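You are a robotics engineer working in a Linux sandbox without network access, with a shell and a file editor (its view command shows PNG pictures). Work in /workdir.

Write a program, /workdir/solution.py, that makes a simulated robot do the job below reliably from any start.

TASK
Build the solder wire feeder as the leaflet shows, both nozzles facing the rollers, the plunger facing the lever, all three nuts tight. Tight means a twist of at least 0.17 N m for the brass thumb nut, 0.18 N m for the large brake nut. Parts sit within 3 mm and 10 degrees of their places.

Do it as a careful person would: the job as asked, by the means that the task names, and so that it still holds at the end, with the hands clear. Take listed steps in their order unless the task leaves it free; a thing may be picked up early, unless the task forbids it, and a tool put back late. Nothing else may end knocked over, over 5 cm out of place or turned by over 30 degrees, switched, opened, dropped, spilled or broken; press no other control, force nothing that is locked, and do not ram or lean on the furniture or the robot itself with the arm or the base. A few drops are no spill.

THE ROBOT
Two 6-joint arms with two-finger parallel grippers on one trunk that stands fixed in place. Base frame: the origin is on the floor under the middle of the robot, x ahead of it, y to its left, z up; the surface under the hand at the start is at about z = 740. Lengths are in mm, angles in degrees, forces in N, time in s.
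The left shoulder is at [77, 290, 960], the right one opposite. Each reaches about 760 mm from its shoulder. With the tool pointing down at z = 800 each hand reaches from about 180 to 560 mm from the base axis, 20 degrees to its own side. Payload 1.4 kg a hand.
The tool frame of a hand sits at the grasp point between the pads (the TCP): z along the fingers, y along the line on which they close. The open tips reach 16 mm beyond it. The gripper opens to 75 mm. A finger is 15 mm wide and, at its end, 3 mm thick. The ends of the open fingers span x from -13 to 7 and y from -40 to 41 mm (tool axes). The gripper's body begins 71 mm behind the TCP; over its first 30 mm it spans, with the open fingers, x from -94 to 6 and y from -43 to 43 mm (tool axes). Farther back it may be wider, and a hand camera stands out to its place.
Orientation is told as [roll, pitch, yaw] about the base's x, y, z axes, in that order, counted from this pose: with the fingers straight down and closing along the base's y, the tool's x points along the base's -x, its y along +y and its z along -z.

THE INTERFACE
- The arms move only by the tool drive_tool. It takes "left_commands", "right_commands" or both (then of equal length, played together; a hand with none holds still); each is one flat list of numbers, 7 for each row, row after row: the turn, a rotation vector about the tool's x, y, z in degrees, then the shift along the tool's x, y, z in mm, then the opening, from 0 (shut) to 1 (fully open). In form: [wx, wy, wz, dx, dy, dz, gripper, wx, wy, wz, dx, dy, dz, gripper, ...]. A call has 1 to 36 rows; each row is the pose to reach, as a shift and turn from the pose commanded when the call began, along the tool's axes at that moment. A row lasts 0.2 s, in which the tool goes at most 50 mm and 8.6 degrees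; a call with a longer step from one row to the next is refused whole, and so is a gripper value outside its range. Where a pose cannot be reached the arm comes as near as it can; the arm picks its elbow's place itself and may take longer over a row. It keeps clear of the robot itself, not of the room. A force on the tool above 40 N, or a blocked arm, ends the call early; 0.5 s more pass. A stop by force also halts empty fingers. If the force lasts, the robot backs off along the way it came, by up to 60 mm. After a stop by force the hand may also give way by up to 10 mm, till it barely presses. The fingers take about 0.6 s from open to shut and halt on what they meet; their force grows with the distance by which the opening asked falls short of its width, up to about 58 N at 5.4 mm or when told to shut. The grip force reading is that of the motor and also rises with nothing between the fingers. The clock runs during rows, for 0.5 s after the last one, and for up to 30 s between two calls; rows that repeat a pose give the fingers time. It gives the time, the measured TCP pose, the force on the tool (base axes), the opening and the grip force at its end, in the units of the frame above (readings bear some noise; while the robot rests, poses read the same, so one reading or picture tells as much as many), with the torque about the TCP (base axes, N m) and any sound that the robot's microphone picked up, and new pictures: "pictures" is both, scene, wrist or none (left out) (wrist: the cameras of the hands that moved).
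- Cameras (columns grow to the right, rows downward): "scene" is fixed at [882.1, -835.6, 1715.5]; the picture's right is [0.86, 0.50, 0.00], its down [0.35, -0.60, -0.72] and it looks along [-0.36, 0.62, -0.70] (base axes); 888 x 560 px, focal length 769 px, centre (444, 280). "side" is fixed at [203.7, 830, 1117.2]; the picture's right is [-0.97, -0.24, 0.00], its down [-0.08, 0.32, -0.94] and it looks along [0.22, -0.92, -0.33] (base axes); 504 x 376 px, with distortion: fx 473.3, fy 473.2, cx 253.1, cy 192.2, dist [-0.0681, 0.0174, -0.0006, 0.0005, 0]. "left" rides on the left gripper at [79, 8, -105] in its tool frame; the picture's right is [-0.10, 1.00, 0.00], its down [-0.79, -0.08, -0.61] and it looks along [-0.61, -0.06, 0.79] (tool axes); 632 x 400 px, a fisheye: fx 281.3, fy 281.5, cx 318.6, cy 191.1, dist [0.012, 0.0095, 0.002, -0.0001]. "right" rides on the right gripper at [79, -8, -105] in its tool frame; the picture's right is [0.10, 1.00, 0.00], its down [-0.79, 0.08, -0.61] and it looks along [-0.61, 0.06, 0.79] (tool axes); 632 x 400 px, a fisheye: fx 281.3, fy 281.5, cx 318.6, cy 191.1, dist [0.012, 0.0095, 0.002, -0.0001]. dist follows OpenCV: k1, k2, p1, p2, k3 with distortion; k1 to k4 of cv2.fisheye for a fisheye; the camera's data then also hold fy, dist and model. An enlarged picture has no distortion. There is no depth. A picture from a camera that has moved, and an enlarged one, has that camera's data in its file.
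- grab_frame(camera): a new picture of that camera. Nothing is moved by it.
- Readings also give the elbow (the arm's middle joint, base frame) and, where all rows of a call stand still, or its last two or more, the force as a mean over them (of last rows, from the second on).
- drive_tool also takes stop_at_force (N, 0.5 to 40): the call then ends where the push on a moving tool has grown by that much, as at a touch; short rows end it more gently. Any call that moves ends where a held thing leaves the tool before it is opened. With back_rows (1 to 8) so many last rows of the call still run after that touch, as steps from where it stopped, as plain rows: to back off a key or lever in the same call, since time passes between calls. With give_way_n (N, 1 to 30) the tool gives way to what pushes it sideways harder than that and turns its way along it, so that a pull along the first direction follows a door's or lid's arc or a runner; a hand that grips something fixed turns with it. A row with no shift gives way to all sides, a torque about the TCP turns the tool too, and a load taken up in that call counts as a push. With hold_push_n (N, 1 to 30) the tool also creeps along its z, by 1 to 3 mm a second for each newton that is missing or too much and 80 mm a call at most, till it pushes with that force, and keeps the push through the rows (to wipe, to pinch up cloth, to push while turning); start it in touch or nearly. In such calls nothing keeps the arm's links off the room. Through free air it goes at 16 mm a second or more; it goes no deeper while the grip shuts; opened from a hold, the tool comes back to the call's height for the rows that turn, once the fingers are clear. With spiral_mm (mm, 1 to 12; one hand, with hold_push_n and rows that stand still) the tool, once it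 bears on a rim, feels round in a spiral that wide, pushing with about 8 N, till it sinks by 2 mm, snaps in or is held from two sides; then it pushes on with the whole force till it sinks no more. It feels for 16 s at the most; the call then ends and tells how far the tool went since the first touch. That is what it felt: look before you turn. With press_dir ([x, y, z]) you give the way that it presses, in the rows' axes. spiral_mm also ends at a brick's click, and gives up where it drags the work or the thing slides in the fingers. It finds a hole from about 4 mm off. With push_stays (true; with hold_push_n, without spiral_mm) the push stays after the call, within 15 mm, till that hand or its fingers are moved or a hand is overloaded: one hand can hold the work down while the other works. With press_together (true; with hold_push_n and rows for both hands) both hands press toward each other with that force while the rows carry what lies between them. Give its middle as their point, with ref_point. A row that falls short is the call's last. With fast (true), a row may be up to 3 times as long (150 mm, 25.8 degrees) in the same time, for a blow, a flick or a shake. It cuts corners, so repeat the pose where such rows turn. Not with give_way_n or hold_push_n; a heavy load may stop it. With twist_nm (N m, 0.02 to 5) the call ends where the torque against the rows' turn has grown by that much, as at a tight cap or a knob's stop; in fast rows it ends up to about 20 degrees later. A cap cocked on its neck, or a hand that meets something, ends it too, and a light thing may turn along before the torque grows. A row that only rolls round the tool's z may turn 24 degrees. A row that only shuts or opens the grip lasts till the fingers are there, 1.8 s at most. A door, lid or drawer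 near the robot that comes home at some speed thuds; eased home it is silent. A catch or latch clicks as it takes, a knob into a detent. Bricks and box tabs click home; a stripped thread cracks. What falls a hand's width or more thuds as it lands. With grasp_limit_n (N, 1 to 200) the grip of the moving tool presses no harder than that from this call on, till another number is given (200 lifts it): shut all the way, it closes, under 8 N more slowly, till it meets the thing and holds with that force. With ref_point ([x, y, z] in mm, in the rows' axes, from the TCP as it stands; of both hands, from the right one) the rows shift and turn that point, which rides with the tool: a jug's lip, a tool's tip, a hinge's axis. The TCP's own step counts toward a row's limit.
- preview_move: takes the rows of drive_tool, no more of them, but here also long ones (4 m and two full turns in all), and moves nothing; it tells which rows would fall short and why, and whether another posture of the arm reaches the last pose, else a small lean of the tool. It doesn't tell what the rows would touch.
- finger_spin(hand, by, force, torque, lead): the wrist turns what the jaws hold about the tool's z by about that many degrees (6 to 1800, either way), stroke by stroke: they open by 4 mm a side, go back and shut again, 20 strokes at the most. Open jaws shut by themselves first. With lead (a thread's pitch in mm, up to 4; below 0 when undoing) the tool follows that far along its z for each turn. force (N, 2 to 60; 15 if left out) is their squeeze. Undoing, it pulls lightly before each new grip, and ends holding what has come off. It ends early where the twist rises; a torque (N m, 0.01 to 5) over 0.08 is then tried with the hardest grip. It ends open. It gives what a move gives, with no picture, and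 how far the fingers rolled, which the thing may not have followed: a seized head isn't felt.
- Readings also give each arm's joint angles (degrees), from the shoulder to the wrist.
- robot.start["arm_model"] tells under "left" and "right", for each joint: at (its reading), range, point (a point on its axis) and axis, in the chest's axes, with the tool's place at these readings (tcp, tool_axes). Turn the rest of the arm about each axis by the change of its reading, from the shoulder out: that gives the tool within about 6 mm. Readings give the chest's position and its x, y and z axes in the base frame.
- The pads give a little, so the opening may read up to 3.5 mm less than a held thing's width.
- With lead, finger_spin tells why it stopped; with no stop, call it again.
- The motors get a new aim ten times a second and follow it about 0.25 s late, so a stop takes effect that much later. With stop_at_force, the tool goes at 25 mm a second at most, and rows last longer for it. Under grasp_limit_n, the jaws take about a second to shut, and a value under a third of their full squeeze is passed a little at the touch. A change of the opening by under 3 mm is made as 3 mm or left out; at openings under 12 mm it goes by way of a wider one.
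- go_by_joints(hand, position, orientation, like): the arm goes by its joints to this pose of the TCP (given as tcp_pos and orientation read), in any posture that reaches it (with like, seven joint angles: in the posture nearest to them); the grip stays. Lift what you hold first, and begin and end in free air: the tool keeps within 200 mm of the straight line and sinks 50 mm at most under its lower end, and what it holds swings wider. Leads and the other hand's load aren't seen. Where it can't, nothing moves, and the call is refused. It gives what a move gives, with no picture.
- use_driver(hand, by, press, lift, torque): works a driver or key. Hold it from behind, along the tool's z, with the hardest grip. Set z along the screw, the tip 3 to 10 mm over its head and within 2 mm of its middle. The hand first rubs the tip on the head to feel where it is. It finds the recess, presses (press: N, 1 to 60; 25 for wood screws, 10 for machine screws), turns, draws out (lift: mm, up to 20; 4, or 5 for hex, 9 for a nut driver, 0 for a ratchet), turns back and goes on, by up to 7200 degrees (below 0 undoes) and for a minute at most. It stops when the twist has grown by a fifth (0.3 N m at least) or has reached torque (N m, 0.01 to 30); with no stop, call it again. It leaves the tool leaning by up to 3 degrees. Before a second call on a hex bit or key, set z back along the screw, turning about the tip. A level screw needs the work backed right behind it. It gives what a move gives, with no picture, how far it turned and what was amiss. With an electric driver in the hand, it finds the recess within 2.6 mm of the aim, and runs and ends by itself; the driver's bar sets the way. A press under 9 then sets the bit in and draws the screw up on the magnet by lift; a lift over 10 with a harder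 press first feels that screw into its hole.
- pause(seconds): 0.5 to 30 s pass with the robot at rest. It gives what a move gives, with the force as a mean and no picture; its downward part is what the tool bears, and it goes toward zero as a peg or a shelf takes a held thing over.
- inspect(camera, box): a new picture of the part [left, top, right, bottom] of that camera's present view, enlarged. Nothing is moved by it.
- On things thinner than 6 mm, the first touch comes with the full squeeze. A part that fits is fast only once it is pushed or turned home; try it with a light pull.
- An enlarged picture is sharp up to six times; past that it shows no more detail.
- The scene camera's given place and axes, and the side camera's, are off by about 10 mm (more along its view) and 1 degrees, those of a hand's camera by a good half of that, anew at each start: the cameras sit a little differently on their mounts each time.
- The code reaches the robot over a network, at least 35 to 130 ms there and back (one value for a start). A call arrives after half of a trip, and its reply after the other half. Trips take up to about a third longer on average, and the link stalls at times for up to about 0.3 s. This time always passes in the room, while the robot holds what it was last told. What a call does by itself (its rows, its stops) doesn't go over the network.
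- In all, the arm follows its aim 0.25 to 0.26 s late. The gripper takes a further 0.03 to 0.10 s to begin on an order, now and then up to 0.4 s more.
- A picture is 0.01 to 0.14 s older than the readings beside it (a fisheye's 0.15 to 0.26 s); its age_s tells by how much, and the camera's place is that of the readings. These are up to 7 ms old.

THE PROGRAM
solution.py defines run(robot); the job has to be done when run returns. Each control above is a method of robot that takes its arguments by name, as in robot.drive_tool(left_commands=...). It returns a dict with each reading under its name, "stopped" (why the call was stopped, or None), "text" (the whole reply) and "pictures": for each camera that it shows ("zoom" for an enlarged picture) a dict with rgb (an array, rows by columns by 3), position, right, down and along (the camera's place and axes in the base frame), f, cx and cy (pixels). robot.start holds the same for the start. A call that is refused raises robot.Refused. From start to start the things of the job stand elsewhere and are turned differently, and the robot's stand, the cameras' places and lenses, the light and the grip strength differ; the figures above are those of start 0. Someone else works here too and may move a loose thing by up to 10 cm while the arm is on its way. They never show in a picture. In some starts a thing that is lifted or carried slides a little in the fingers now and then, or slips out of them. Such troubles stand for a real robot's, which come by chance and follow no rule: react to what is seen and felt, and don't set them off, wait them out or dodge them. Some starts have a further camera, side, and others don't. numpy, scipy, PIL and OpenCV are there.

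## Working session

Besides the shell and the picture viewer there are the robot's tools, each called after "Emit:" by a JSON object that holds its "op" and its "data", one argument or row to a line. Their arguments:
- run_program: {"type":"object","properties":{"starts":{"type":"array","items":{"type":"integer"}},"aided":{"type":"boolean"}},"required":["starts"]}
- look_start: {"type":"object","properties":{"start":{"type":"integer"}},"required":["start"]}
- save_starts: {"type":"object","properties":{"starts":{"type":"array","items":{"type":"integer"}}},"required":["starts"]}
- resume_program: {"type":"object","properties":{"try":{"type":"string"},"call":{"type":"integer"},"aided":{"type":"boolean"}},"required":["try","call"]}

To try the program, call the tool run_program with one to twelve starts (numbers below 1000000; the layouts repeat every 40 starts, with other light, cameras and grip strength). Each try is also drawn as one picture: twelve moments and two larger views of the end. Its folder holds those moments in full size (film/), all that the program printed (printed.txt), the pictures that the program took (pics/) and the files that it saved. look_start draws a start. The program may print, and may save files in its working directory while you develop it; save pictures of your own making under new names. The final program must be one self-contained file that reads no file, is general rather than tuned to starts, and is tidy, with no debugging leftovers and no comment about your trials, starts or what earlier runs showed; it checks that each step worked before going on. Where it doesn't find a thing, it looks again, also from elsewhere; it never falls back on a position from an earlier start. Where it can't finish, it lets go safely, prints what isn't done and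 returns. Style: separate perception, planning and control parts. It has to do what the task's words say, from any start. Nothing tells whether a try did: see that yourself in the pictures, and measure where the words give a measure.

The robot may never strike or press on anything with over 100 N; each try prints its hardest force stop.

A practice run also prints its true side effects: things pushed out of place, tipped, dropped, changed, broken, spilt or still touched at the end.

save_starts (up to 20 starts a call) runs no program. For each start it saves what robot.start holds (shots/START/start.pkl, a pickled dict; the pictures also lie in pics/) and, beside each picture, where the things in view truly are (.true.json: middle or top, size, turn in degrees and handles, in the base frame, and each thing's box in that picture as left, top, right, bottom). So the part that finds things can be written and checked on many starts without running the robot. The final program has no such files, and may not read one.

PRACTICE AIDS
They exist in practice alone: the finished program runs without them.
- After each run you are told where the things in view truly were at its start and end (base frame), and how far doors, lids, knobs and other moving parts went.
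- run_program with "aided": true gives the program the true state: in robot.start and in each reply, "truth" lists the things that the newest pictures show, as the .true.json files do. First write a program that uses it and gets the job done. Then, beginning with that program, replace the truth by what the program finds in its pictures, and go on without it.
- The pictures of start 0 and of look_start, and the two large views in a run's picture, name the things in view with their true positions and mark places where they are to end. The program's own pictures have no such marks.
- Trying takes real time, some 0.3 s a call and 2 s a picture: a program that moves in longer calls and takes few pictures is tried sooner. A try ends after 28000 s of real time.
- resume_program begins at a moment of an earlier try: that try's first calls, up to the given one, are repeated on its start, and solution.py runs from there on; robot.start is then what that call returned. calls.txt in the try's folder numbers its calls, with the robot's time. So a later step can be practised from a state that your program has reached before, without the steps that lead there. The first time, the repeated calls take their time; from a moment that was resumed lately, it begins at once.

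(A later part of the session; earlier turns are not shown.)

Emit:
{"op": "run_program", "data": {
  "starts": [264,265,266,267,268,272,274,275,279,287,301,303]
}}

```text
start 264: the program ran to its end; ended at 1211 s after 695 calls; force stops 1, the hardest at 40 N; side effects: none; picture: runs/032_start264/film.png
truly, at the start (base frame, mm): feeder housing middle [418.0, -49.0, 787.0], turned 160.0 degrees; drive roller middle [421.0, -268.0, 751.0], turned -99.0 degrees; pinch lever middle [529.0, -321.0, 756.0], turned -99.0 degrees; pinch roller middle [411.0, -327.0, 751.0], turned -99.0 degrees; spring block middle [508.0, -434.0, 754.0], turned -99.0 degrees; wire guide middle [482.0, -283.0, 755.0], turned -9.0 degrees; wire guide middle [471.0, -352.0, 755.0], turned -9.0 degrees; spacer sleeve middle [401.0, -386.0, 757.0], turned -99.0 degrees; spacer sleeve middle [394.0, -431.0, 757.0], turned -99.0 degrees; amber roller cover middle [605.0, -92.0, 754.0], turned -85.0 degrees; brake disc middle [405.0, 212.0, 748.0], turned -85.0 degrees; small solder spool middle [498.0, 289.0, 760.0], turned -85.0 degrees; pressure collar middle [412.0, 142.0, 749.0], turned -85.0 degrees; brass thumb nut middle [506.0, 206.0, 751.0], turned 95.0 degrees; brass thumb nut middle [512.0, 146.0, 751.0], turned 95.0 degrees; large brake nut middle [399.0, 282.0, 751.0], turned 95.0 degrees
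truly, at the end (base frame, mm): feeder housing middle [419.0, -49.0, 787.0], turned 160.0 degrees; drive roller middle [387.0, -22.0, 789.0], turned -20.0 degrees; pinch lever middle [376.0, -50.0, 786.0], turned -20.0 degrees; pinch roller middle [376.0, -50.0, 789.0], turned -28.0 degrees; spring block middle [406.0, -79.0, 784.0], turned 160.0 degrees; wire guide middle [409.0, -46.0, 785.0], turned 160.0 degrees; wire guide middle [354.0, -26.0, 785.0], turned -20.0 degrees; spacer sleeve middle [313.0, -29.0, 787.0], turned -38.0 degrees; spacer sleeve middle [448.0, -41.0, 787.0], turned -43.0 degrees; amber roller cover middle [381.0, -35.0, 803.0], turned 160.0 degrees; brake disc middle [495.0, -98.0, 778.0], turned -122.0 degrees; small solder spool middle [495.0, -98.0, 799.0], turned -125.0 degrees; pressure collar middle [494.0, -99.0, 820.0], turned -106.0 degrees; brass thumb nut middle [313.0, -30.0, 813.0], turned 25.0 degrees; brass thumb nut middle [447.0, -41.0, 813.0], turned 48.0 degrees; large brake nut middle [495.0, -98.0, 832.0], turned 53.0 degrees
Setback: the brake nut is not where it was.
The feeder is built and its three nuts are tight.

start 265: the program ran to its end; ended at 1246 s after 699 calls; force stops 0; side effects: none; picture: runs/032_start265/film.png
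truly, at the start (base frame, mm): feeder housing middle [391.0, -11.0, 787.0], turned -134.0 degrees; drive roller middle [369.0, -234.0, 751.0], turned -95.0 degrees; pinch lever middle [482.0, -279.0, 756.0], turned -95.0 degrees; pinch roller middle [364.0, -293.0, 751.0], turned -95.0 degrees; spring block middle [469.0, -393.0, 754.0], turned -95.0 degrees; wire guide middle [432.0, -244.0, 755.0], turned -5.0 degrees; wire guide middle [425.0, -314.0, 755.0], turned -5.0 degrees; spacer sleeve middle [359.0, -353.0, 757.0], turned -95.0 degrees; spacer sleeve middle [355.0, -398.0, 757.0], turned -95.0 degrees; amber roller cover middle [569.0, -47.0, 754.0], turned -90.0 degrees; brake disc middle [380.0, 352.0, 748.0], turned -111.0 degrees; small solder spool middle [498.0, 378.0, 760.0], turned -111.0 degrees; pressure collar middle [355.0, 287.0, 749.0], turned -111.0 degrees; brass thumb nut middle [468.0, 301.0, 751.0], turned 69.0 degrees; brass thumb nut middle [446.0, 245.0, 751.0], turned 69.0 degrees; large brake nut middle [406.0, 417.0, 751.0], turned 69.0 degrees
truly, at the end (base frame, mm): feeder housing middle [391.0, -11.0, 787.0], turned -134.0 degrees; drive roller middle [353.0, -30.0, 789.0], turned -44.0 degrees; pinch lever middle [374.0, -50.0, 786.0], turned -134.0 degrees; pinch roller middle [373.0, -50.0, 789.0], turned -120.0 degrees; spring block middle [412.0, -35.0, 784.0], turned -134.0 degrees; wire guide middle [343.0, -61.0, 785.0], turned 47.0 degrees; wire guide middle [383.0, -19.0, 785.0], turned -134.0 degrees; spacer sleeve middle [331.0, -100.0, 787.0], turned -50.0 degrees; spacer sleeve middle [394.0, 19.0, 787.0], turned -24.0 degrees; amber roller cover middle [362.0, -40.0, 803.0], turned -134.0 degrees;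 brake disc middle [465.0, 38.0, 778.0], turned -153.0 degrees; small solder spool middle [465.0, 38.0, 799.0], turned -154.0 degrees; pressure collar middle [466.0, 38.0, 820.0], turned -142.0 degrees; brass thumb nut middle [394.0, 19.0, 813.0], turned -4.0 degrees; brass thumb nut middle [330.0, -100.0, 813.0], turned -6.0 degrees; large brake nut middle [466.0, 39.0, 832.0], turned -12.0 degrees
Setback: the spacer sleeve is not where it was.
The feeder is built and its three nuts are tight.

start 266: the program ran to its end; ended at 1319 s after 715 calls; force stops 0; side effects: none; picture: runs/032_start266/film.png
truly, at the start (base frame, mm): feeder housing middle [396.0, -3.0, 787.0], turned 4.0 degrees; drive roller middle [525.0, -224.0, 751.0], turned -122.0 degrees; pinch lever middle [604.0, -316.0, 756.0], turned -122.0 degrees; pinch roller middle [493.0, -275.0, 751.0], turned -122.0 degrees; spring block middle [541.0, -412.0, 754.0], turned -122.0 degrees; wire guide middle [575.0, -262.0, 755.0], turned -32.0 degrees; wire guide middle [538.0, -321.0, 755.0], turned -32.0 degrees; spacer sleeve middle [461.0, -326.0, 757.0], turned -122.0 degrees; spacer sleeve middle [437.0, -364.0, 757.0], turned -122.0 degrees; amber roller cover middle [622.0, -24.0, 754.0], turned -82.0 degrees; brake disc middle [378.0, 252.0, 748.0], turned -97.0 degrees; small solder spool middle [485.0, 308.0, 760.0], turned -97.0 degrees; pressure collar middle [369.0, 183.0, 749.0], turned -97.0 degrees; brass thumb nut middle [475.0, 225.0, 751.0], turned 83.0 degrees; brass thumb nut middle [468.0, 166.0, 751.0], turned 83.0 degrees; large brake nut middle [386.0, 322.0, 751.0], turned 83.0 degrees
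truly, at the end (base frame, mm): feeder housing middle [396.0, -4.0, 787.0], turned 5.0 degrees; drive roller middle [437.0, -14.0, 789.0], turned -85.0 degrees; pinch lever middle [435.0, 14.0, 786.0], turned 5.0 degrees; pinch roller middle [435.0, 13.0, 789.0], turned -63.0 degrees; spring block middle [395.0, 29.0, 784.0], turned 5.0 degrees; wire guide middle [464.0, 3.0, 785.0], turned -175.0 degrees; wire guide middle [407.0, -3.0, 785.0], turned 5.0 degrees; spacer sleeve middle [500.0, 23.0, 787.0], turned -79.0 degrees; spacer sleeve middle [374.0, -24.0, 787.0], turned -77.0 degrees; amber roller cover middle [438.0, 0.0, 803.0], turned 5.0 degrees; brake disc middle [306.0, 8.0, 778.0], turned -134.0 degrees; small solder spool middle [306.0, 9.0, 799.0], turned -140.0 degrees; pressure collar middle [306.0, 9.0, 820.0], turned -123.0 degrees; brass thumb nut middle [500.0, 23.0, 813.0], turned 27.0 degrees; brass thumb nut middle [374.0, -23.0, 813.0], turned 29.0 degrees; large brake nut middle [307.0, 9.0, 832.0], turned 11.0 degrees
Setback: the pinch roller is not where it was.
The feeder is built and its three nuts are tight.

start 267: the program ran to its end; ended at 1141 s after 692 calls; force stops 0; side effects: none; picture: runs/032_start267/film.png
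truly, at the start (base frame, mm): feeder housing middle [405.0, 103.0, 787.0], turned 96.0 degrees; drive roller middle [448.0, -152.0, 751.0], turned -71.0 degrees; pinch lever middle [570.0, -147.0, 756.0], turned -71.0 degrees; pinch roller middle [468.0, -208.0, 751.0], turned -71.0 degrees; spring block middle [605.0, -257.0, 754.0], turned -71.0 degrees; wire guide middle [510.0, -136.0, 755.0], turned 19.0 degrees; wire guide middle [532.0, -202.0, 755.0], turned 19.0 degrees; spacer sleeve middle [487.0, -265.0, 757.0], turned -71.0 degrees; spacer sleeve middle [502.0, -308.0, 757.0], turned -71.0 degrees; amber roller cover middle [582.0, 57.0, 754.0], turned -90.0 degrees; brake disc middle [403.0, 378.0, 748.0], turned -91.0 degrees; small solder spool middle [505.0, 444.0, 760.0], turned -91.0 degrees; pressure collar middle [402.0, 308.0, 749.0], turned -91.0 degrees; brass thumb nut middle [503.0, 361.0, 751.0], turned 89.0 degrees; brass thumb nut middle [502.0, 301.0, 751.0], turned 89.0 degrees; large brake nut middle [405.0, 448.0, 751.0], turned 89.0 degrees
truly, at the end (base frame, mm): feeder housing middle [405.0, 103.0, 787.0], turned 96.0 degrees; drive roller middle [415.0, 144.0, 789.0], turned -84.0 degrees; pinch lever middle [386.0, 141.0, 786.0], turned -84.0 degrees; pinch roller middle [387.0, 141.0, 789.0], turned -55.0 degrees; spring block middle [373.0, 101.0, 784.0], turned 96.0 degrees; wire guide middle [404.0, 114.0, 785.0], turned 96.0 degrees; wire guide middle [398.0, 172.0, 785.0], turned -84.0 degrees; spacer sleeve middle [426.0, 81.0, 787.0], turned -25.0 degrees; spacer sleeve middle [376.0, 206.0, 787.0], turned -14.0 degrees; amber roller cover middle [401.0, 143.0, 803.0], turned -84.0 degrees; brake disc middle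 [395.0, 14.0, 778.0], turned -144.0 degrees; small solder spool middle [394.0, 14.0, 799.0], turned -154.0 degrees; pressure collar middle [395.0, 14.0, 820.0], turned -134.0 degrees; brass thumb nut middle [376.0, 206.0, 813.0], turned 32.0 degrees; brass thumb nut middle [425.0, 81.0, 813.0], turned 26.0 degrees; large brake nut middle [395.0, 13.0, 832.0], turned -1.0 degrees
The feeder is built and its three nuts are tight.

start 268: the program ran to its end; ended at 1273 s after 717 calls; force stops 0; side effects: none; picture: runs/032_start268/film.png
truly, at the start (base frame, mm): feeder housing middle [440.0, -89.0, 787.0], turned -94.0 degrees; drive roller middle [518.0, -348.0, 751.0], turned -65.0 degrees; pinch lever middle [638.0, -330.0, 756.0], turned -65.0 degrees; pinch roller middle [544.0, -402.0, 751.0], turned -65.0 degrees; spring block middle [685.0, -435.0, 754.0], turned -65.0 degrees; wire guide middle [578.0, -326.0, 755.0], turned 25.0 degrees; wire guide middle [608.0, -389.0, 755.0], turned 25.0 degrees; spacer sleeve middle [570.0, -456.0, 757.0], turned -65.0 degrees; spacer sleeve middle [589.0, -497.0, 757.0], turned -65.0 degrees; amber roller cover middle [606.0, -8.0, 754.0], turned -108.0 degrees; brake disc middle [484.0, 239.0, 748.0], turned -89.0 degrees; small solder spool middle [582.0, 309.0, 760.0], turned -89.0 degrees; pressure collar middle [486.0, 169.0, 749.0], turned -89.0 degrees; brass thumb nut middle [584.0, 226.0, 751.0], turned 91.0 degrees; brass thumb nut middle [586.0, 166.0, 751.0], turned 91.0 degrees; large brake nut middle [482.0, 309.0, 751.0], turned 91.0 degrees
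truly, at the end (base frame, mm): feeder housing middle [440.0, -89.0, 787.0], turned -94.0 degrees; drive roller middle [423.0, -127.0, 789.0], turned -4.0 degrees; pinch lever middle [452.0, -129.0, 786.0], turned -94.0 degrees; pinch roller middle [452.0, -129.0, 789.0], turned -36.0 degrees; spring block middle [472.0, -93.0, 784.0], turned -94.0 degrees; wire guide middle [435.0, -158.0, 785.0], turned 86.0 degrees; wire guide middle [439.0, -100.0, 785.0], turned -94.0 degrees; spacer sleeve middle [423.0, -64.0, 787.0], turned -19.0 degrees; spacer sleeve middle [450.0, -195.0, 787.0], turned -30.0 degrees; amber roller cover middle [437.0, -129.0, 803.0], turned -94.0 degrees; brake disc middle [466.0, -2.0, 778.0], turned -111.0 degrees; small solder spool middle [466.0, -2.0, 799.0], turned -123.0 degrees; pressure collar middle [466.0, -3.0, 820.0], turned -103.0 degrees; brass thumb nut middle [450.0, -196.0, 813.0], turned 20.0 degrees; brass thumb nut middle [423.0, -63.0, 813.0], turned 31.0 degrees; large brake nut middle [466.0, -2.0, 832.0], turned 32.0 degrees
The feeder is built and its three nuts are tight.

start 272: the program ran to its end; ended at 1233 s after 716 calls; force stops 0; side effects: none; picture: runs/032_start272/film.png
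truly, at the start (base frame, mm): feeder housing middle [433.0, -83.0, 787.0], turned 180.0 degrees; drive roller middle [372.0, -328.0, 751.0], turned -94.0 degrees; pinch lever middle [485.0, -370.0, 756.0], turned -94.0 degrees; pinch roller middle [368.0, -387.0, 751.0], turned -94.0 degrees; spring block middle [475.0, -485.0, 754.0], turned -94.0 degrees; wire guide middle [434.0, -337.0, 755.0], turned -4.0 degrees; wire guide middle [429.0, -407.0, 755.0], turned -4.0 degrees; spacer sleeve middle [364.0, -447.0, 757.0], turned -94.0 degrees; spacer sleeve middle [361.0, -492.0, 757.0], turned -94.0 degrees; amber roller cover middle [622.0, -107.0, 754.0], turned -90.0 degrees; brake disc middle [508.0, 206.0, 748.0], turned -117.0 degrees; small solder spool middle [628.0, 223.0, 760.0], turned -117.0 degrees; pressure collar middle [477.0, 144.0, 749.0], turned -117.0 degrees; brass thumb nut middle [591.0, 148.0, 751.0], turned 63.0 degrees; brass thumb nut middle [564.0, 95.0, 751.0], turned 63.0 degrees; large brake nut middle [540.0, 269.0, 751.0], turned 63.0 degrees
truly, at the end (base frame, mm): feeder housing middle [433.0, -83.0, 787.0], turned 180.0 degrees; drive roller middle [394.0, -68.0, 789.0], turned -90.0 degrees; pinch lever middle [393.0, -97.0, 786.0], turned 180.0 degrees; pinch roller middle [394.0, -97.0, 789.0], turned 5.0 degrees; spring block middle [431.0, -116.0, 784.0], turned 180.0 degrees; wire guide middle [423.0, -83.0, 785.0], turned -180.0 degrees; wire guide middle [365.0, -83.0, 785.0], turned 0.0 degrees; spacer sleeve middle [458.0, -65.0, 787.0], turned -37.0 degrees; spacer sleeve middle [328.0, -100.0, 787.0], turned -26.0 degrees; amber roller cover middle [393.0, -82.0, 803.0], turned 180.0 degrees; brake disc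 middle [521.0, -104.0, 778.0], turned 163.0 degrees; small solder spool middle [522.0, -104.0, 799.0], turned -157.0 degrees; pressure collar middle [521.0, -104.0, 820.0], turned -147.0 degrees; brass thumb nut middle [457.0, -65.0, 813.0], turned 13.0 degrees; brass thumb nut middle [327.0, -100.0, 813.0], turned -8.0 degrees; large brake nut middle [521.0, -104.0, 832.0], turned -5.0 degrees
Setback: the pinch lever does not lie as expected.
The feeder is built and its three nuts are tight.

start 274: the program ran to its end; ended at 1379 s after 825 calls; force stops 0; side effects: none; picture: runs/032_start274/film.png
truly, at the start (base frame, mm): feeder housing middle [284.0, -65.0, 787.0], turned 38.0 degrees; drive roller middle [366.0, -326.0, 751.0], turned -76.0 degrees; pinch lever middle [487.0, -331.0, 756.0], turned -76.0 degrees; pinch roller middle [380.0, -384.0, 751.0], turned -76.0 degrees; spring block middle [512.0, -444.0, 754.0], turned -76.0 degrees; wire guide middle [428.0, -315.0, 755.0], turned 14.0 degrees; wire guide middle [445.0, -383.0, 755.0], turned 14.0 degrees; spacer sleeve middle [395.0, -442.0, 757.0], turned -76.0 degrees; spacer sleeve middle [406.0, -486.0, 757.0], turned -76.0 degrees; amber roller cover middle [526.0, -83.0, 754.0], turned -119.0 degrees; brake disc middle [353.0, 199.0, 748.0], turned -86.0 degrees; small solder spool middle [447.0, 275.0, 760.0], turned -86.0 degrees; pressure collar middle [358.0, 129.0, 749.0], turned -86.0 degrees; brass thumb nut middle [454.0, 192.0, 751.0], turned 94.0 degrees; brass thumb nut middle [458.0, 132.0, 751.0], turned 94.0 degrees; large brake nut middle [347.0, 269.0, 751.0], turned 94.0 degrees
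truly, at the end (base frame, mm): feeder housing middle [285.0, -65.0, 787.0], turned 38.0 degrees; drive roller middle [325.0, -52.0, 789.0], turned -52.0 degrees; pinch lever middle [307.0, -29.0, 786.0], turned 38.0 degrees; pinch roller middle [307.0, -30.0, 789.0], turned 51.0 degrees; spring block middle [267.0, -38.0, 784.0], turned 38.0 degrees; wire guide middle [338.0, -22.0, 785.0], turned -142.0 degrees; wire guide middle [293.0, -58.0, 785.0], turned 38.0 degrees; spacer sleeve middle [277.0, -94.0, 787.0], turned 2.0 degrees; spacer sleeve middle [358.0, 14.0, 787.0], turned 1.0 degrees; amber roller cover middle [316.0, -40.0, 803.0], turned -142.0 degrees; brake disc middle [203.0, -103.0, 778.0], turned 120.0 degrees; small solder spool middle [203.0, -103.0, 799.0], turned -7.0 degrees; pressure collar middle [203.0, -103.0, 820.0], turned -107.0 degrees; brass thumb nut middle [357.0, 15.0, 813.0], turned 44.0 degrees; brass thumb nut middle [277.0, -94.0, 813.0], turned 22.0 degrees; large brake nut middle [203.0, -103.0, 832.0], turned 33.0 degrees
Setback: the housing is not where it was.
The feeder is built and its three nuts are tight.

start 275: the program crashed; ended at 826 s after 487 calls; force stops 13, the hardest at 56 N; side effects: wf cover is still touched; wf nut0 is still touched; picture: runs/032_start275/film.png
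truly, at the start (base frame, mm): feeder housing middle [429.0, -128.0, 787.0], turned 26.0 degrees; drive roller middle [477.0, -305.0, 751.0], turned -101.0 degrees; pinch lever middle [583.0, -362.0, 756.0], turned -101.0 degrees; pinch roller middle [465.0, -364.0, 751.0], turned -101.0 degrees; spring block middle [559.0, -474.0, 754.0], turned -101.0 degrees; wire guide middle [537.0, -322.0, 755.0], turned -11.0 degrees; wire guide middle [524.0, -391.0, 755.0], turned -11.0 degrees; spacer sleeve middle [453.0, -422.0, 757.0], turned -101.0 degrees; spacer sleeve middle [444.0, -467.0, 757.0], turned -101.0 degrees; amber roller cover middle [620.0, -154.0, 754.0], turned -95.0 degrees; brake disc middle [362.0, 179.0, 748.0], turned -79.0 degrees; small solder spool middle [448.0, 265.0, 760.0], turned -79.0 degrees; pressure collar middle [375.0, 111.0, 749.0], turned -79.0 degrees; brass thumb nut middle [463.0, 183.0, 751.0], turned 101.0 degrees; brass thumb nut middle [474.0, 124.0, 751.0], turned 101.0 degrees; large brake nut middle [349.0, 248.0, 751.0], turned 101.0 degrees
truly, at the end (base frame, mm): feeder housing middle [387.0, -94.0, 787.0], turned 50.0 degrees; drive roller middle [425.0, -73.0, 789.0], turned -40.0 degrees; pinch lever middle [403.0, -54.0, 786.0], turned -130.0 degrees; pinch roller middle [403.0, -54.0, 789.0], turned 28.0 degrees; spring block middle [364.0, -71.0, 784.0], turned 50.0 degrees; wire guide middle [432.0, -42.0, 785.0], turned -130.0 degrees; wire guide middle [395.0, -86.0, 785.0], turned 50.0 degrees; spacer sleeve middle [443.0, -1.0, 787.0], turned -31.0 degrees; spacer sleeve middle [386.0, -124.0, 787.0], turned -41.0 degrees; amber roller cover middle [414.0, -62.0, 803.0], turned -130.0 degrees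; brake disc middle [362.0, 179.0, 748.0], turned -79.0 degrees; small solder spool middle [448.0, 265.0, 760.0], turned -79.0 degrees; pressure collar middle [375.0, 111.0, 749.0], turned -79.0 degrees; brass thumb nut middle [442.0, -1.0, 819.0], turned 76.0 degrees; brass thumb nut middle [385.0, -124.0, 813.0], turned 59.0 degrees; large brake nut middle [349.0, 248.0, 751.0], turned 101.0 degrees
ver
    self.set_down(arm, plan_put_back(self.world, self.leg, thing))
    ~~~~~~~~~~~~~^^^^^^^^^^^^^^^^^^^^^^^^^^^^^^^^^^^^^^^^^^^^^^^^^
  File "solution.py", line 1746, in set_down
    arm.travel(shift(z=20) @ release @ inv(arm.grasp))
    ~~~~~~~~~~^^^^^^^^^^^^^^^^^^^^^^^^^^^^^^^^^^^^^^^^
  File "solution.py", line 1583, in travel
    if not self.follow(path, **options):
           ~~~~~~~~~~~^^^^^^^^^^^^^^^^^
  File "solution.py", line 1515, in follow
    reply = self._drive(line[1:] + [aims[-1]] * rest * (first + 32 >= len(aims)), **options)
  File "solution.py", line 1540, in _drive
    reply = self._call(self.robot.drive_tool, **{f"{self.name}_commands": rows.ravel().tolist()}, **stops)
  File "solution.py", line 1433, in _call
    return control(**arguments)
  File "solution.py", line 2023, in call
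    raise RuntimeError('dev abort')
RuntimeError: dev abort

During handling of the above exception, another exception occurred:

Traceback (most recent call last):
  File "solution.py", line 2127, in run
    (experiment if 'experiment' in globals() else _run)(_Robot(robot))
    ~~~~~~~~~~~~~~~~~~~~~~~~~~~~~~~~~~~~~~~~~~~~~~~~~~~^^^^^^^^^^^^^^^
  File "solution.py", line 1989, in run
    fitter.persist(fitter.withdraw, 4)
    ~~~~~~~~~~~~~~^^^^^^^^^^^^^^^^^^^^
  File "solution.py", line 1960, in persist
    self.recover()
    ~~~~~~~~~~~~^^
  File "solution.py", line 1947, in recover
    self.set_down(arm, plan_put_back(self.world, self.leg, thing))
    ~~~~~~~~~~~~~^^^^^^^^^^^^^^^^^^^^^^^^^^^^^^^^^^^^^^^^^^^^^^^^^
  File "solution.py", line 1746, in set_down
    arm.travel(shift(z=20) @ release @ inv(arm.grasp))
    ~~~~~~~~~~^^^^^^^^^^^^^^^^^^^^^^^^^^^^^^^^^^^^^^^^
  File "solution.py", line 1583, in travel
    if not self.follow(path, **options):
           ~~~~~~~~~~~^^^^^^^^^^^^^^^^^
  File "solution.py", line 1515, in follow
    reply = self._drive(line[1:] + [aims[-1]] * rest * (first + 32 >= len(aims)), **options)
  File "solution.py", line 1540, in _drive
    reply = self._call(self.robot.drive_tool, **{f"{self.name}_commands": rows.ravel().tolist()}, **stops)
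  File "solution.py", line 1433, in _call
    return control(**arguments)
  File "solution.py", line 2023, in call
    raise RuntimeError('dev abort')
RuntimeError: dev abort

start 279: the program ran to its end; ended at 1407 s after 751 calls; force stops 0; side effects: none; picture: runs/032_start279/film.png
truly, at the start (base frame, mm): feeder housing middle [414.0, -94.0, 787.0], turned 1.0 degrees; drive roller middle [483.0, -312.0, 751.0], turned -92.0 degrees; pinch lever middle [598.0, -350.0, 756.0], turned -92.0 degrees; pinch roller middle [481.0, -372.0, 751.0], turned -92.0 degrees; spring block middle [592.0, -465.0, 754.0], turned -92.0 degrees; wire guide middle [546.0, -319.0, 755.0], turned -2.0 degrees; wire guide middle [544.0, -389.0, 755.0], turned -2.0 degrees; spacer sleeve middle [479.0, -432.0, 757.0], turned -92.0 degrees; spacer sleeve middle [478.0, -477.0, 757.0], turned -92.0 degrees; amber roller cover middle [606.0, -46.0, 754.0], turned -80.0 degrees; brake disc middle [372.0, 239.0, 748.0], turned -80.0 degrees; small solder spool middle [458.0, 324.0, 760.0], turned -80.0 degrees; pressure collar middle [385.0, 170.0, 749.0], turned -80.0 degrees; brass thumb nut middle [473.0, 242.0, 751.0], turned 100.0 degrees; brass thumb nut middle [484.0, 183.0, 751.0], turned 100.0 degrees; large brake nut middle [360.0, 308.0, 751.0], turned 100.0 degrees
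truly, at the end (base frame, mm): feeder housing middle [415.0, -94.0, 787.0], turned 1.0 degrees; drive roller middle [455.0, -108.0, 789.0], turned -89.0 degrees; pinch lever middle [454.0, -78.0, 786.0], turned 1.0 degrees; pinch roller middle [454.0, -78.0, 789.0], turned -12.0 degrees; spring block middle [416.0, -62.0, 784.0], turned 1.0 degrees; wire guide middle [425.0, -94.0, 785.0], turned 1.0 degrees; wire guide middle [483.0, -93.0, 785.0], turned -179.0 degrees; spacer sleeve middle [391.0, -113.0, 787.0], turned -41.0 degrees; spacer sleeve middle [521.0, -74.0, 787.0], turned -51.0 degrees; amber roller cover middle [456.0, -93.0, 803.0], turned 1.0 degrees; brake disc middle [326.0, -75.0, 778.0], turned -122.0 degrees; small solder spool middle [326.0, -76.0, 799.0], turned -139.0 degrees; pressure collar middle [326.0, -76.0, 820.0], turned -121.0 degrees; brass thumb nut middle [520.0, -74.0, 813.0], turned 37.0 degrees; brass thumb nut middle [391.0, -112.0, 813.0], turned 38.0 degrees; large brake nut middle [326.0, -76.0, 832.0], turned 14.0 degrees
Setback: the spring block is not where it was.
Setback: the cover has slipped.
Setback: the cover does not lie as expected.
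The feeder is built and its three nuts are tight.

start 287: the program ran to its end; ended at 1653 s after 803 calls; force stops 0; side effects: none; picture: runs/032_start287/film.png
truly, at the start (base frame, mm): feeder housing middle [494.0, 27.0, 787.0], turned 24.0 degrees; drive roller middle [487.0, -216.0, 751.0], turned -53.0 degrees; pinch lever middle [601.0, -174.0, 756.0], turned -53.0 degrees; pinch roller middle [523.0, -263.0, 751.0], turned -53.0 degrees; spring block middle [668.0, -267.0, 754.0], turned -53.0 degrees; wire guide middle [541.0, -182.0, 755.0], turned 37.0 degrees; wire guide middle [583.0, -238.0, 755.0], turned 37.0 degrees; spacer sleeve middle [559.0, -311.0, 757.0], turned -53.0 degrees; spacer sleeve middle [586.0, -347.0, 757.0], turned -53.0 degrees; amber roller cover middle [689.0, 94.0, 754.0], turned -100.0 degrees; brake disc middle [474.0, 341.0, 748.0], turned -64.0 degrees; small solder spool middle [533.0, 446.0, 760.0], turned -64.0 degrees; pressure collar middle [504.0, 278.0, 749.0], turned -64.0 degrees; brass thumb nut middle [570.0, 372.0, 751.0], turned 116.0 degrees; brass thumb nut middle [596.0, 318.0, 751.0], turned 116.0 degrees; large brake nut middle [443.0, 404.0, 751.0], turned 116.0 degrees
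truly, at the end (base frame, mm): feeder housing middle [495.0, 27.0, 787.0], turned 24.0 degrees; drive roller middle [537.0, 30.0, 789.0], turned -66.0 degrees; pinch lever middle [526.0, 56.0, 786.0], turned 24.0 degrees; pinch roller middle [526.0, 56.0, 789.0], turned -28.0 degrees; spring block middle [484.0, 57.0, 784.0], turned 24.0 degrees; wire guide middle [505.0, 31.0, 785.0], turned 25.0 degrees; wire guide middle [558.0, 55.0, 785.0], turned -156.0 degrees; spacer sleeve middle [585.0, 86.0, 787.0], turned -28.0 degrees; spacer sleeve middle [480.0, 1.0, 787.0], turned -15.0 degrees; amber roller cover middle [533.0, 43.0, 803.0], turned 24.0 degrees; brake disc middle [407.0, 9.0, 778.0], turned -110.0 degrees; small solder spool middle [406.0, 9.0, 799.0], turned -120.0 degrees; pressure collar middle [406.0, 9.0, 820.0], turned -102.0 degrees; brass thumb nut middle [584.0, 86.0, 813.0], turned 55.0 degrees; brass thumb nut middle [480.0, 1.0, 813.0], turned 52.0 degrees; large brake nut middle [406.0, 9.0, 832.0], turned 36.0 degrees
The feeder is built and its three nuts are tight.

start 301: the program ran to its end; ended at 1444 s after 749 calls; force stops 0; side effects: none; picture: runs/032_start301/film.png
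truly, at the start (base frame, mm): feeder housing middle [460.0, 55.0, 787.0], turned 163.0 degrees; drive roller middle [366.0, -223.0, 751.0], turned -56.0 degrees; pinch lever middle [482.0, -187.0, 756.0], turned -56.0 degrees; pinch roller middle [400.0, -272.0, 751.0], turned -56.0 degrees; spring block middle [544.0, -283.0, 754.0], turned -56.0 degrees; wire guide middle [421.0, -191.0, 755.0], turned 34.0 degrees; wire guide middle [460.0, -249.0, 755.0], turned 34.0 degrees; spacer sleeve middle [433.0, -322.0, 757.0], turned -56.0 degrees; spacer sleeve middle [459.0, -359.0, 757.0], turned -56.0 degrees; amber roller cover middle [675.0, 95.0, 754.0], turned -88.0 degrees; brake disc middle [438.0, 322.0, 748.0], turned -69.0 degrees; small solder spool middle [507.0, 421.0, 760.0], turned -69.0 degrees; pressure collar middle [463.0, 256.0, 749.0], turned -69.0 degrees; brass thumb nut middle [537.0, 343.0, 751.0], turned 111.0 degrees; brass thumb nut middle [558.0, 287.0, 751.0], turned 111.0 degrees; large brake nut middle [413.0, 387.0, 751.0], turned 111.0 degrees
truly, at the end (base frame, mm): feeder housing middle [460.0, 55.0, 787.0], turned 163.0 degrees; drive roller middle [426.0, 80.0, 789.0], turned -18.0 degrees; pinch lever middle [418.0, 53.0, 786.0], turned -17.0 degrees; pinch roller middle [418.0, 53.0, 789.0], turned -2.0 degrees; spring block middle [449.0, 24.0, 784.0], turned 164.0 degrees; wire guide middle [450.0, 58.0, 785.0], turned 163.0 degrees; wire guide middle [394.0, 75.0, 785.0], turned -18.0 degrees; spacer sleeve middle [354.0, 68.0, 787.0], turned 0.0 degrees; spacer sleeve middle [489.0, 66.0, 787.0], turned -6.0 degrees; amber roller cover middle [422.0, 67.0, 803.0], turned -17.0 degrees; brake disc middle [539.0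, 10.0, 778.0], turned -79.0 degrees; small solder spool middle [540.0, 11.0, 799.0], turned -117.0 degrees; pressure collar middle [539.0, 10.0, 820.0], turned -97.0 degrees; brass thumb nut middle [489.0, 65.0, 813.0], turned 41.0 degrees; brass thumb nut middle [354.0, 69.0, 813.0], turned 43.0 degrees; large brake nut middle [539.0, 10.0, 832.0], turned 35.0 degrees
Setback: the spring block is not where it was.
The feeder is built and its three nuts are tight.

start 303: the program ran to its end; ended at 1413 s after 737 calls; force stops 0; side effects: none; picture: runs/032_start303/film.png
truly, at the start (base frame, mm): feeder housing middle [441.0, -126.0, 787.0], turned 51.0 degrees; drive roller middle [445.0, -366.0, 751.0], turned -87.0 degrees; pinch lever middle [563.0, -395.0, 756.0], turned -87.0 degrees; pinch roller middle [448.0, -426.0, 751.0], turned -87.0 degrees; spring block middle [566.0, -510.0, 754.0], turned -87.0 degrees; wire guide middle [508.0, -368.0, 755.0], turned 3.0 degrees; wire guide middle [512.0, -437.0, 755.0], turned 3.0 degrees; spacer sleeve middle [451.0, -486.0, 757.0], turned -87.0 degrees; spacer sleeve middle [454.0, -531.0, 757.0], turned -87.0 degrees; amber roller cover middle [638.0, -103.0, 754.0], turned -85.0 degrees; brake disc middle [543.0, 231.0, 748.0], turned -112.0 degrees; small solder spool middle [661.0, 257.0, 760.0], turned -112.0 degrees; pressure collar middle [516.0, 167.0, 749.0], turned -112.0 degrees; brass thumb nut middle [630.0, 180.0, 751.0], turned 68.0 degrees; brass thumb nut middle [607.0, 124.0, 751.0], turned 68.0 degrees; large brake nut middle [569.0, 296.0, 751.0], turned 68.0 degrees
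truly, at the end (base frame, mm): feeder housing middle [441.0, -126.0, 787.0], turned 51.0 degrees; drive roller middle [477.0, -104.0, 789.0], turned -39.0 degrees; pinch lever middle [455.0, -85.0, 786.0], turned -129.0 degrees; pinch roller middle [455.0, -86.0, 789.0], turned -115.0 degrees; spring block middle [417.0, -104.0, 784.0], turned 51.0 degrees; wire guide middle [448.0, -117.0, 785.0], turned 52.0 degrees; wire guide middle [484.0, -72.0, 785.0], turned -128.0 degrees; spacer sleeve middle [493.0, -33.0, 787.0], turned -36.0 degrees; spacer sleeve middle [440.0, -156.0, 787.0], turned -46.0 degrees; amber roller cover middle [467.0, -93.0, 803.0], turned -129.0 degrees; brake disc middle [371.0, -183.0, 778.0], turned -160.0 degrees; small solder spool middle [371.0, -183.0, 799.0], turned -163.0 degrees; pressure collar middle [370.0, -183.0, 820.0], turned -152.0 degrees; brass thumb nut middle [493.0, -32.0, 813.0], turned 6.0 degrees; brass thumb nut middle [440.0, -156.0, 813.0], turned 11.0 degrees; large brake nut middle [370.0, -182.0, 832.0], turned -20.0 degrees
Setback: the cover does not lie as expected.
The feeder is built and its three nuts are tight.
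```

```bash
cd /workdir; grep -n PRINT runs/032_start275/log.txt | cut -c1-220; wc -l src/*
```

```text
451:[458 740s 1487r] PRINT Setback: the brass nut does not sit right.
462:[474 773s 1540r] PRINT Setback: the housing is not where it was.
464:[475 777s 1557r] PRINT Setback: the right arm was stopped on its way.
466:[476 781s 1570r] PRINT Setback: the right arm was stopped on its way.
468:[477 785s 1582r] PRINT Setback: the right arm was stopped on its way.
470:[478 788s 1592r] PRINT Setback: the right arm was stopped on its way.
472:[479 792s 1603r] PRINT Setback: the right arm was stopped on its way.
474:[480 796s 1618r] PRINT Setback: the right arm was stopped on its way.
476:[481 800s 1629r] PRINT Setback: the right arm was stopped on its way.
478:[482 804s 1643r] PRINT Setback: the right arm was stopped on its way.
480:[483 808s 1657r] PRINT Setback: the right arm was stopped on its way.
482:[484 813s 1678r] PRINT Setback: the right arm was stopped on its way.
484:[485 817s 1697r] PRINT Setback: the right arm was stopped on its way.
486:[486 822s 1714r] PRINT Setback: the right arm was stopped on its way.
488:[487 826s 1729r] PRINT Setback: the right arm was stopped on its way.
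  239 src/a_geometry.py
  174 src/b_models.py
   70 src/c_kinematics.py
  287 src/d_edges.py
  263 src/e_world.py
  352 src/f_planning.py
  192 src/g_arm.py
  402 src/h_skills.py
 1979 total
```

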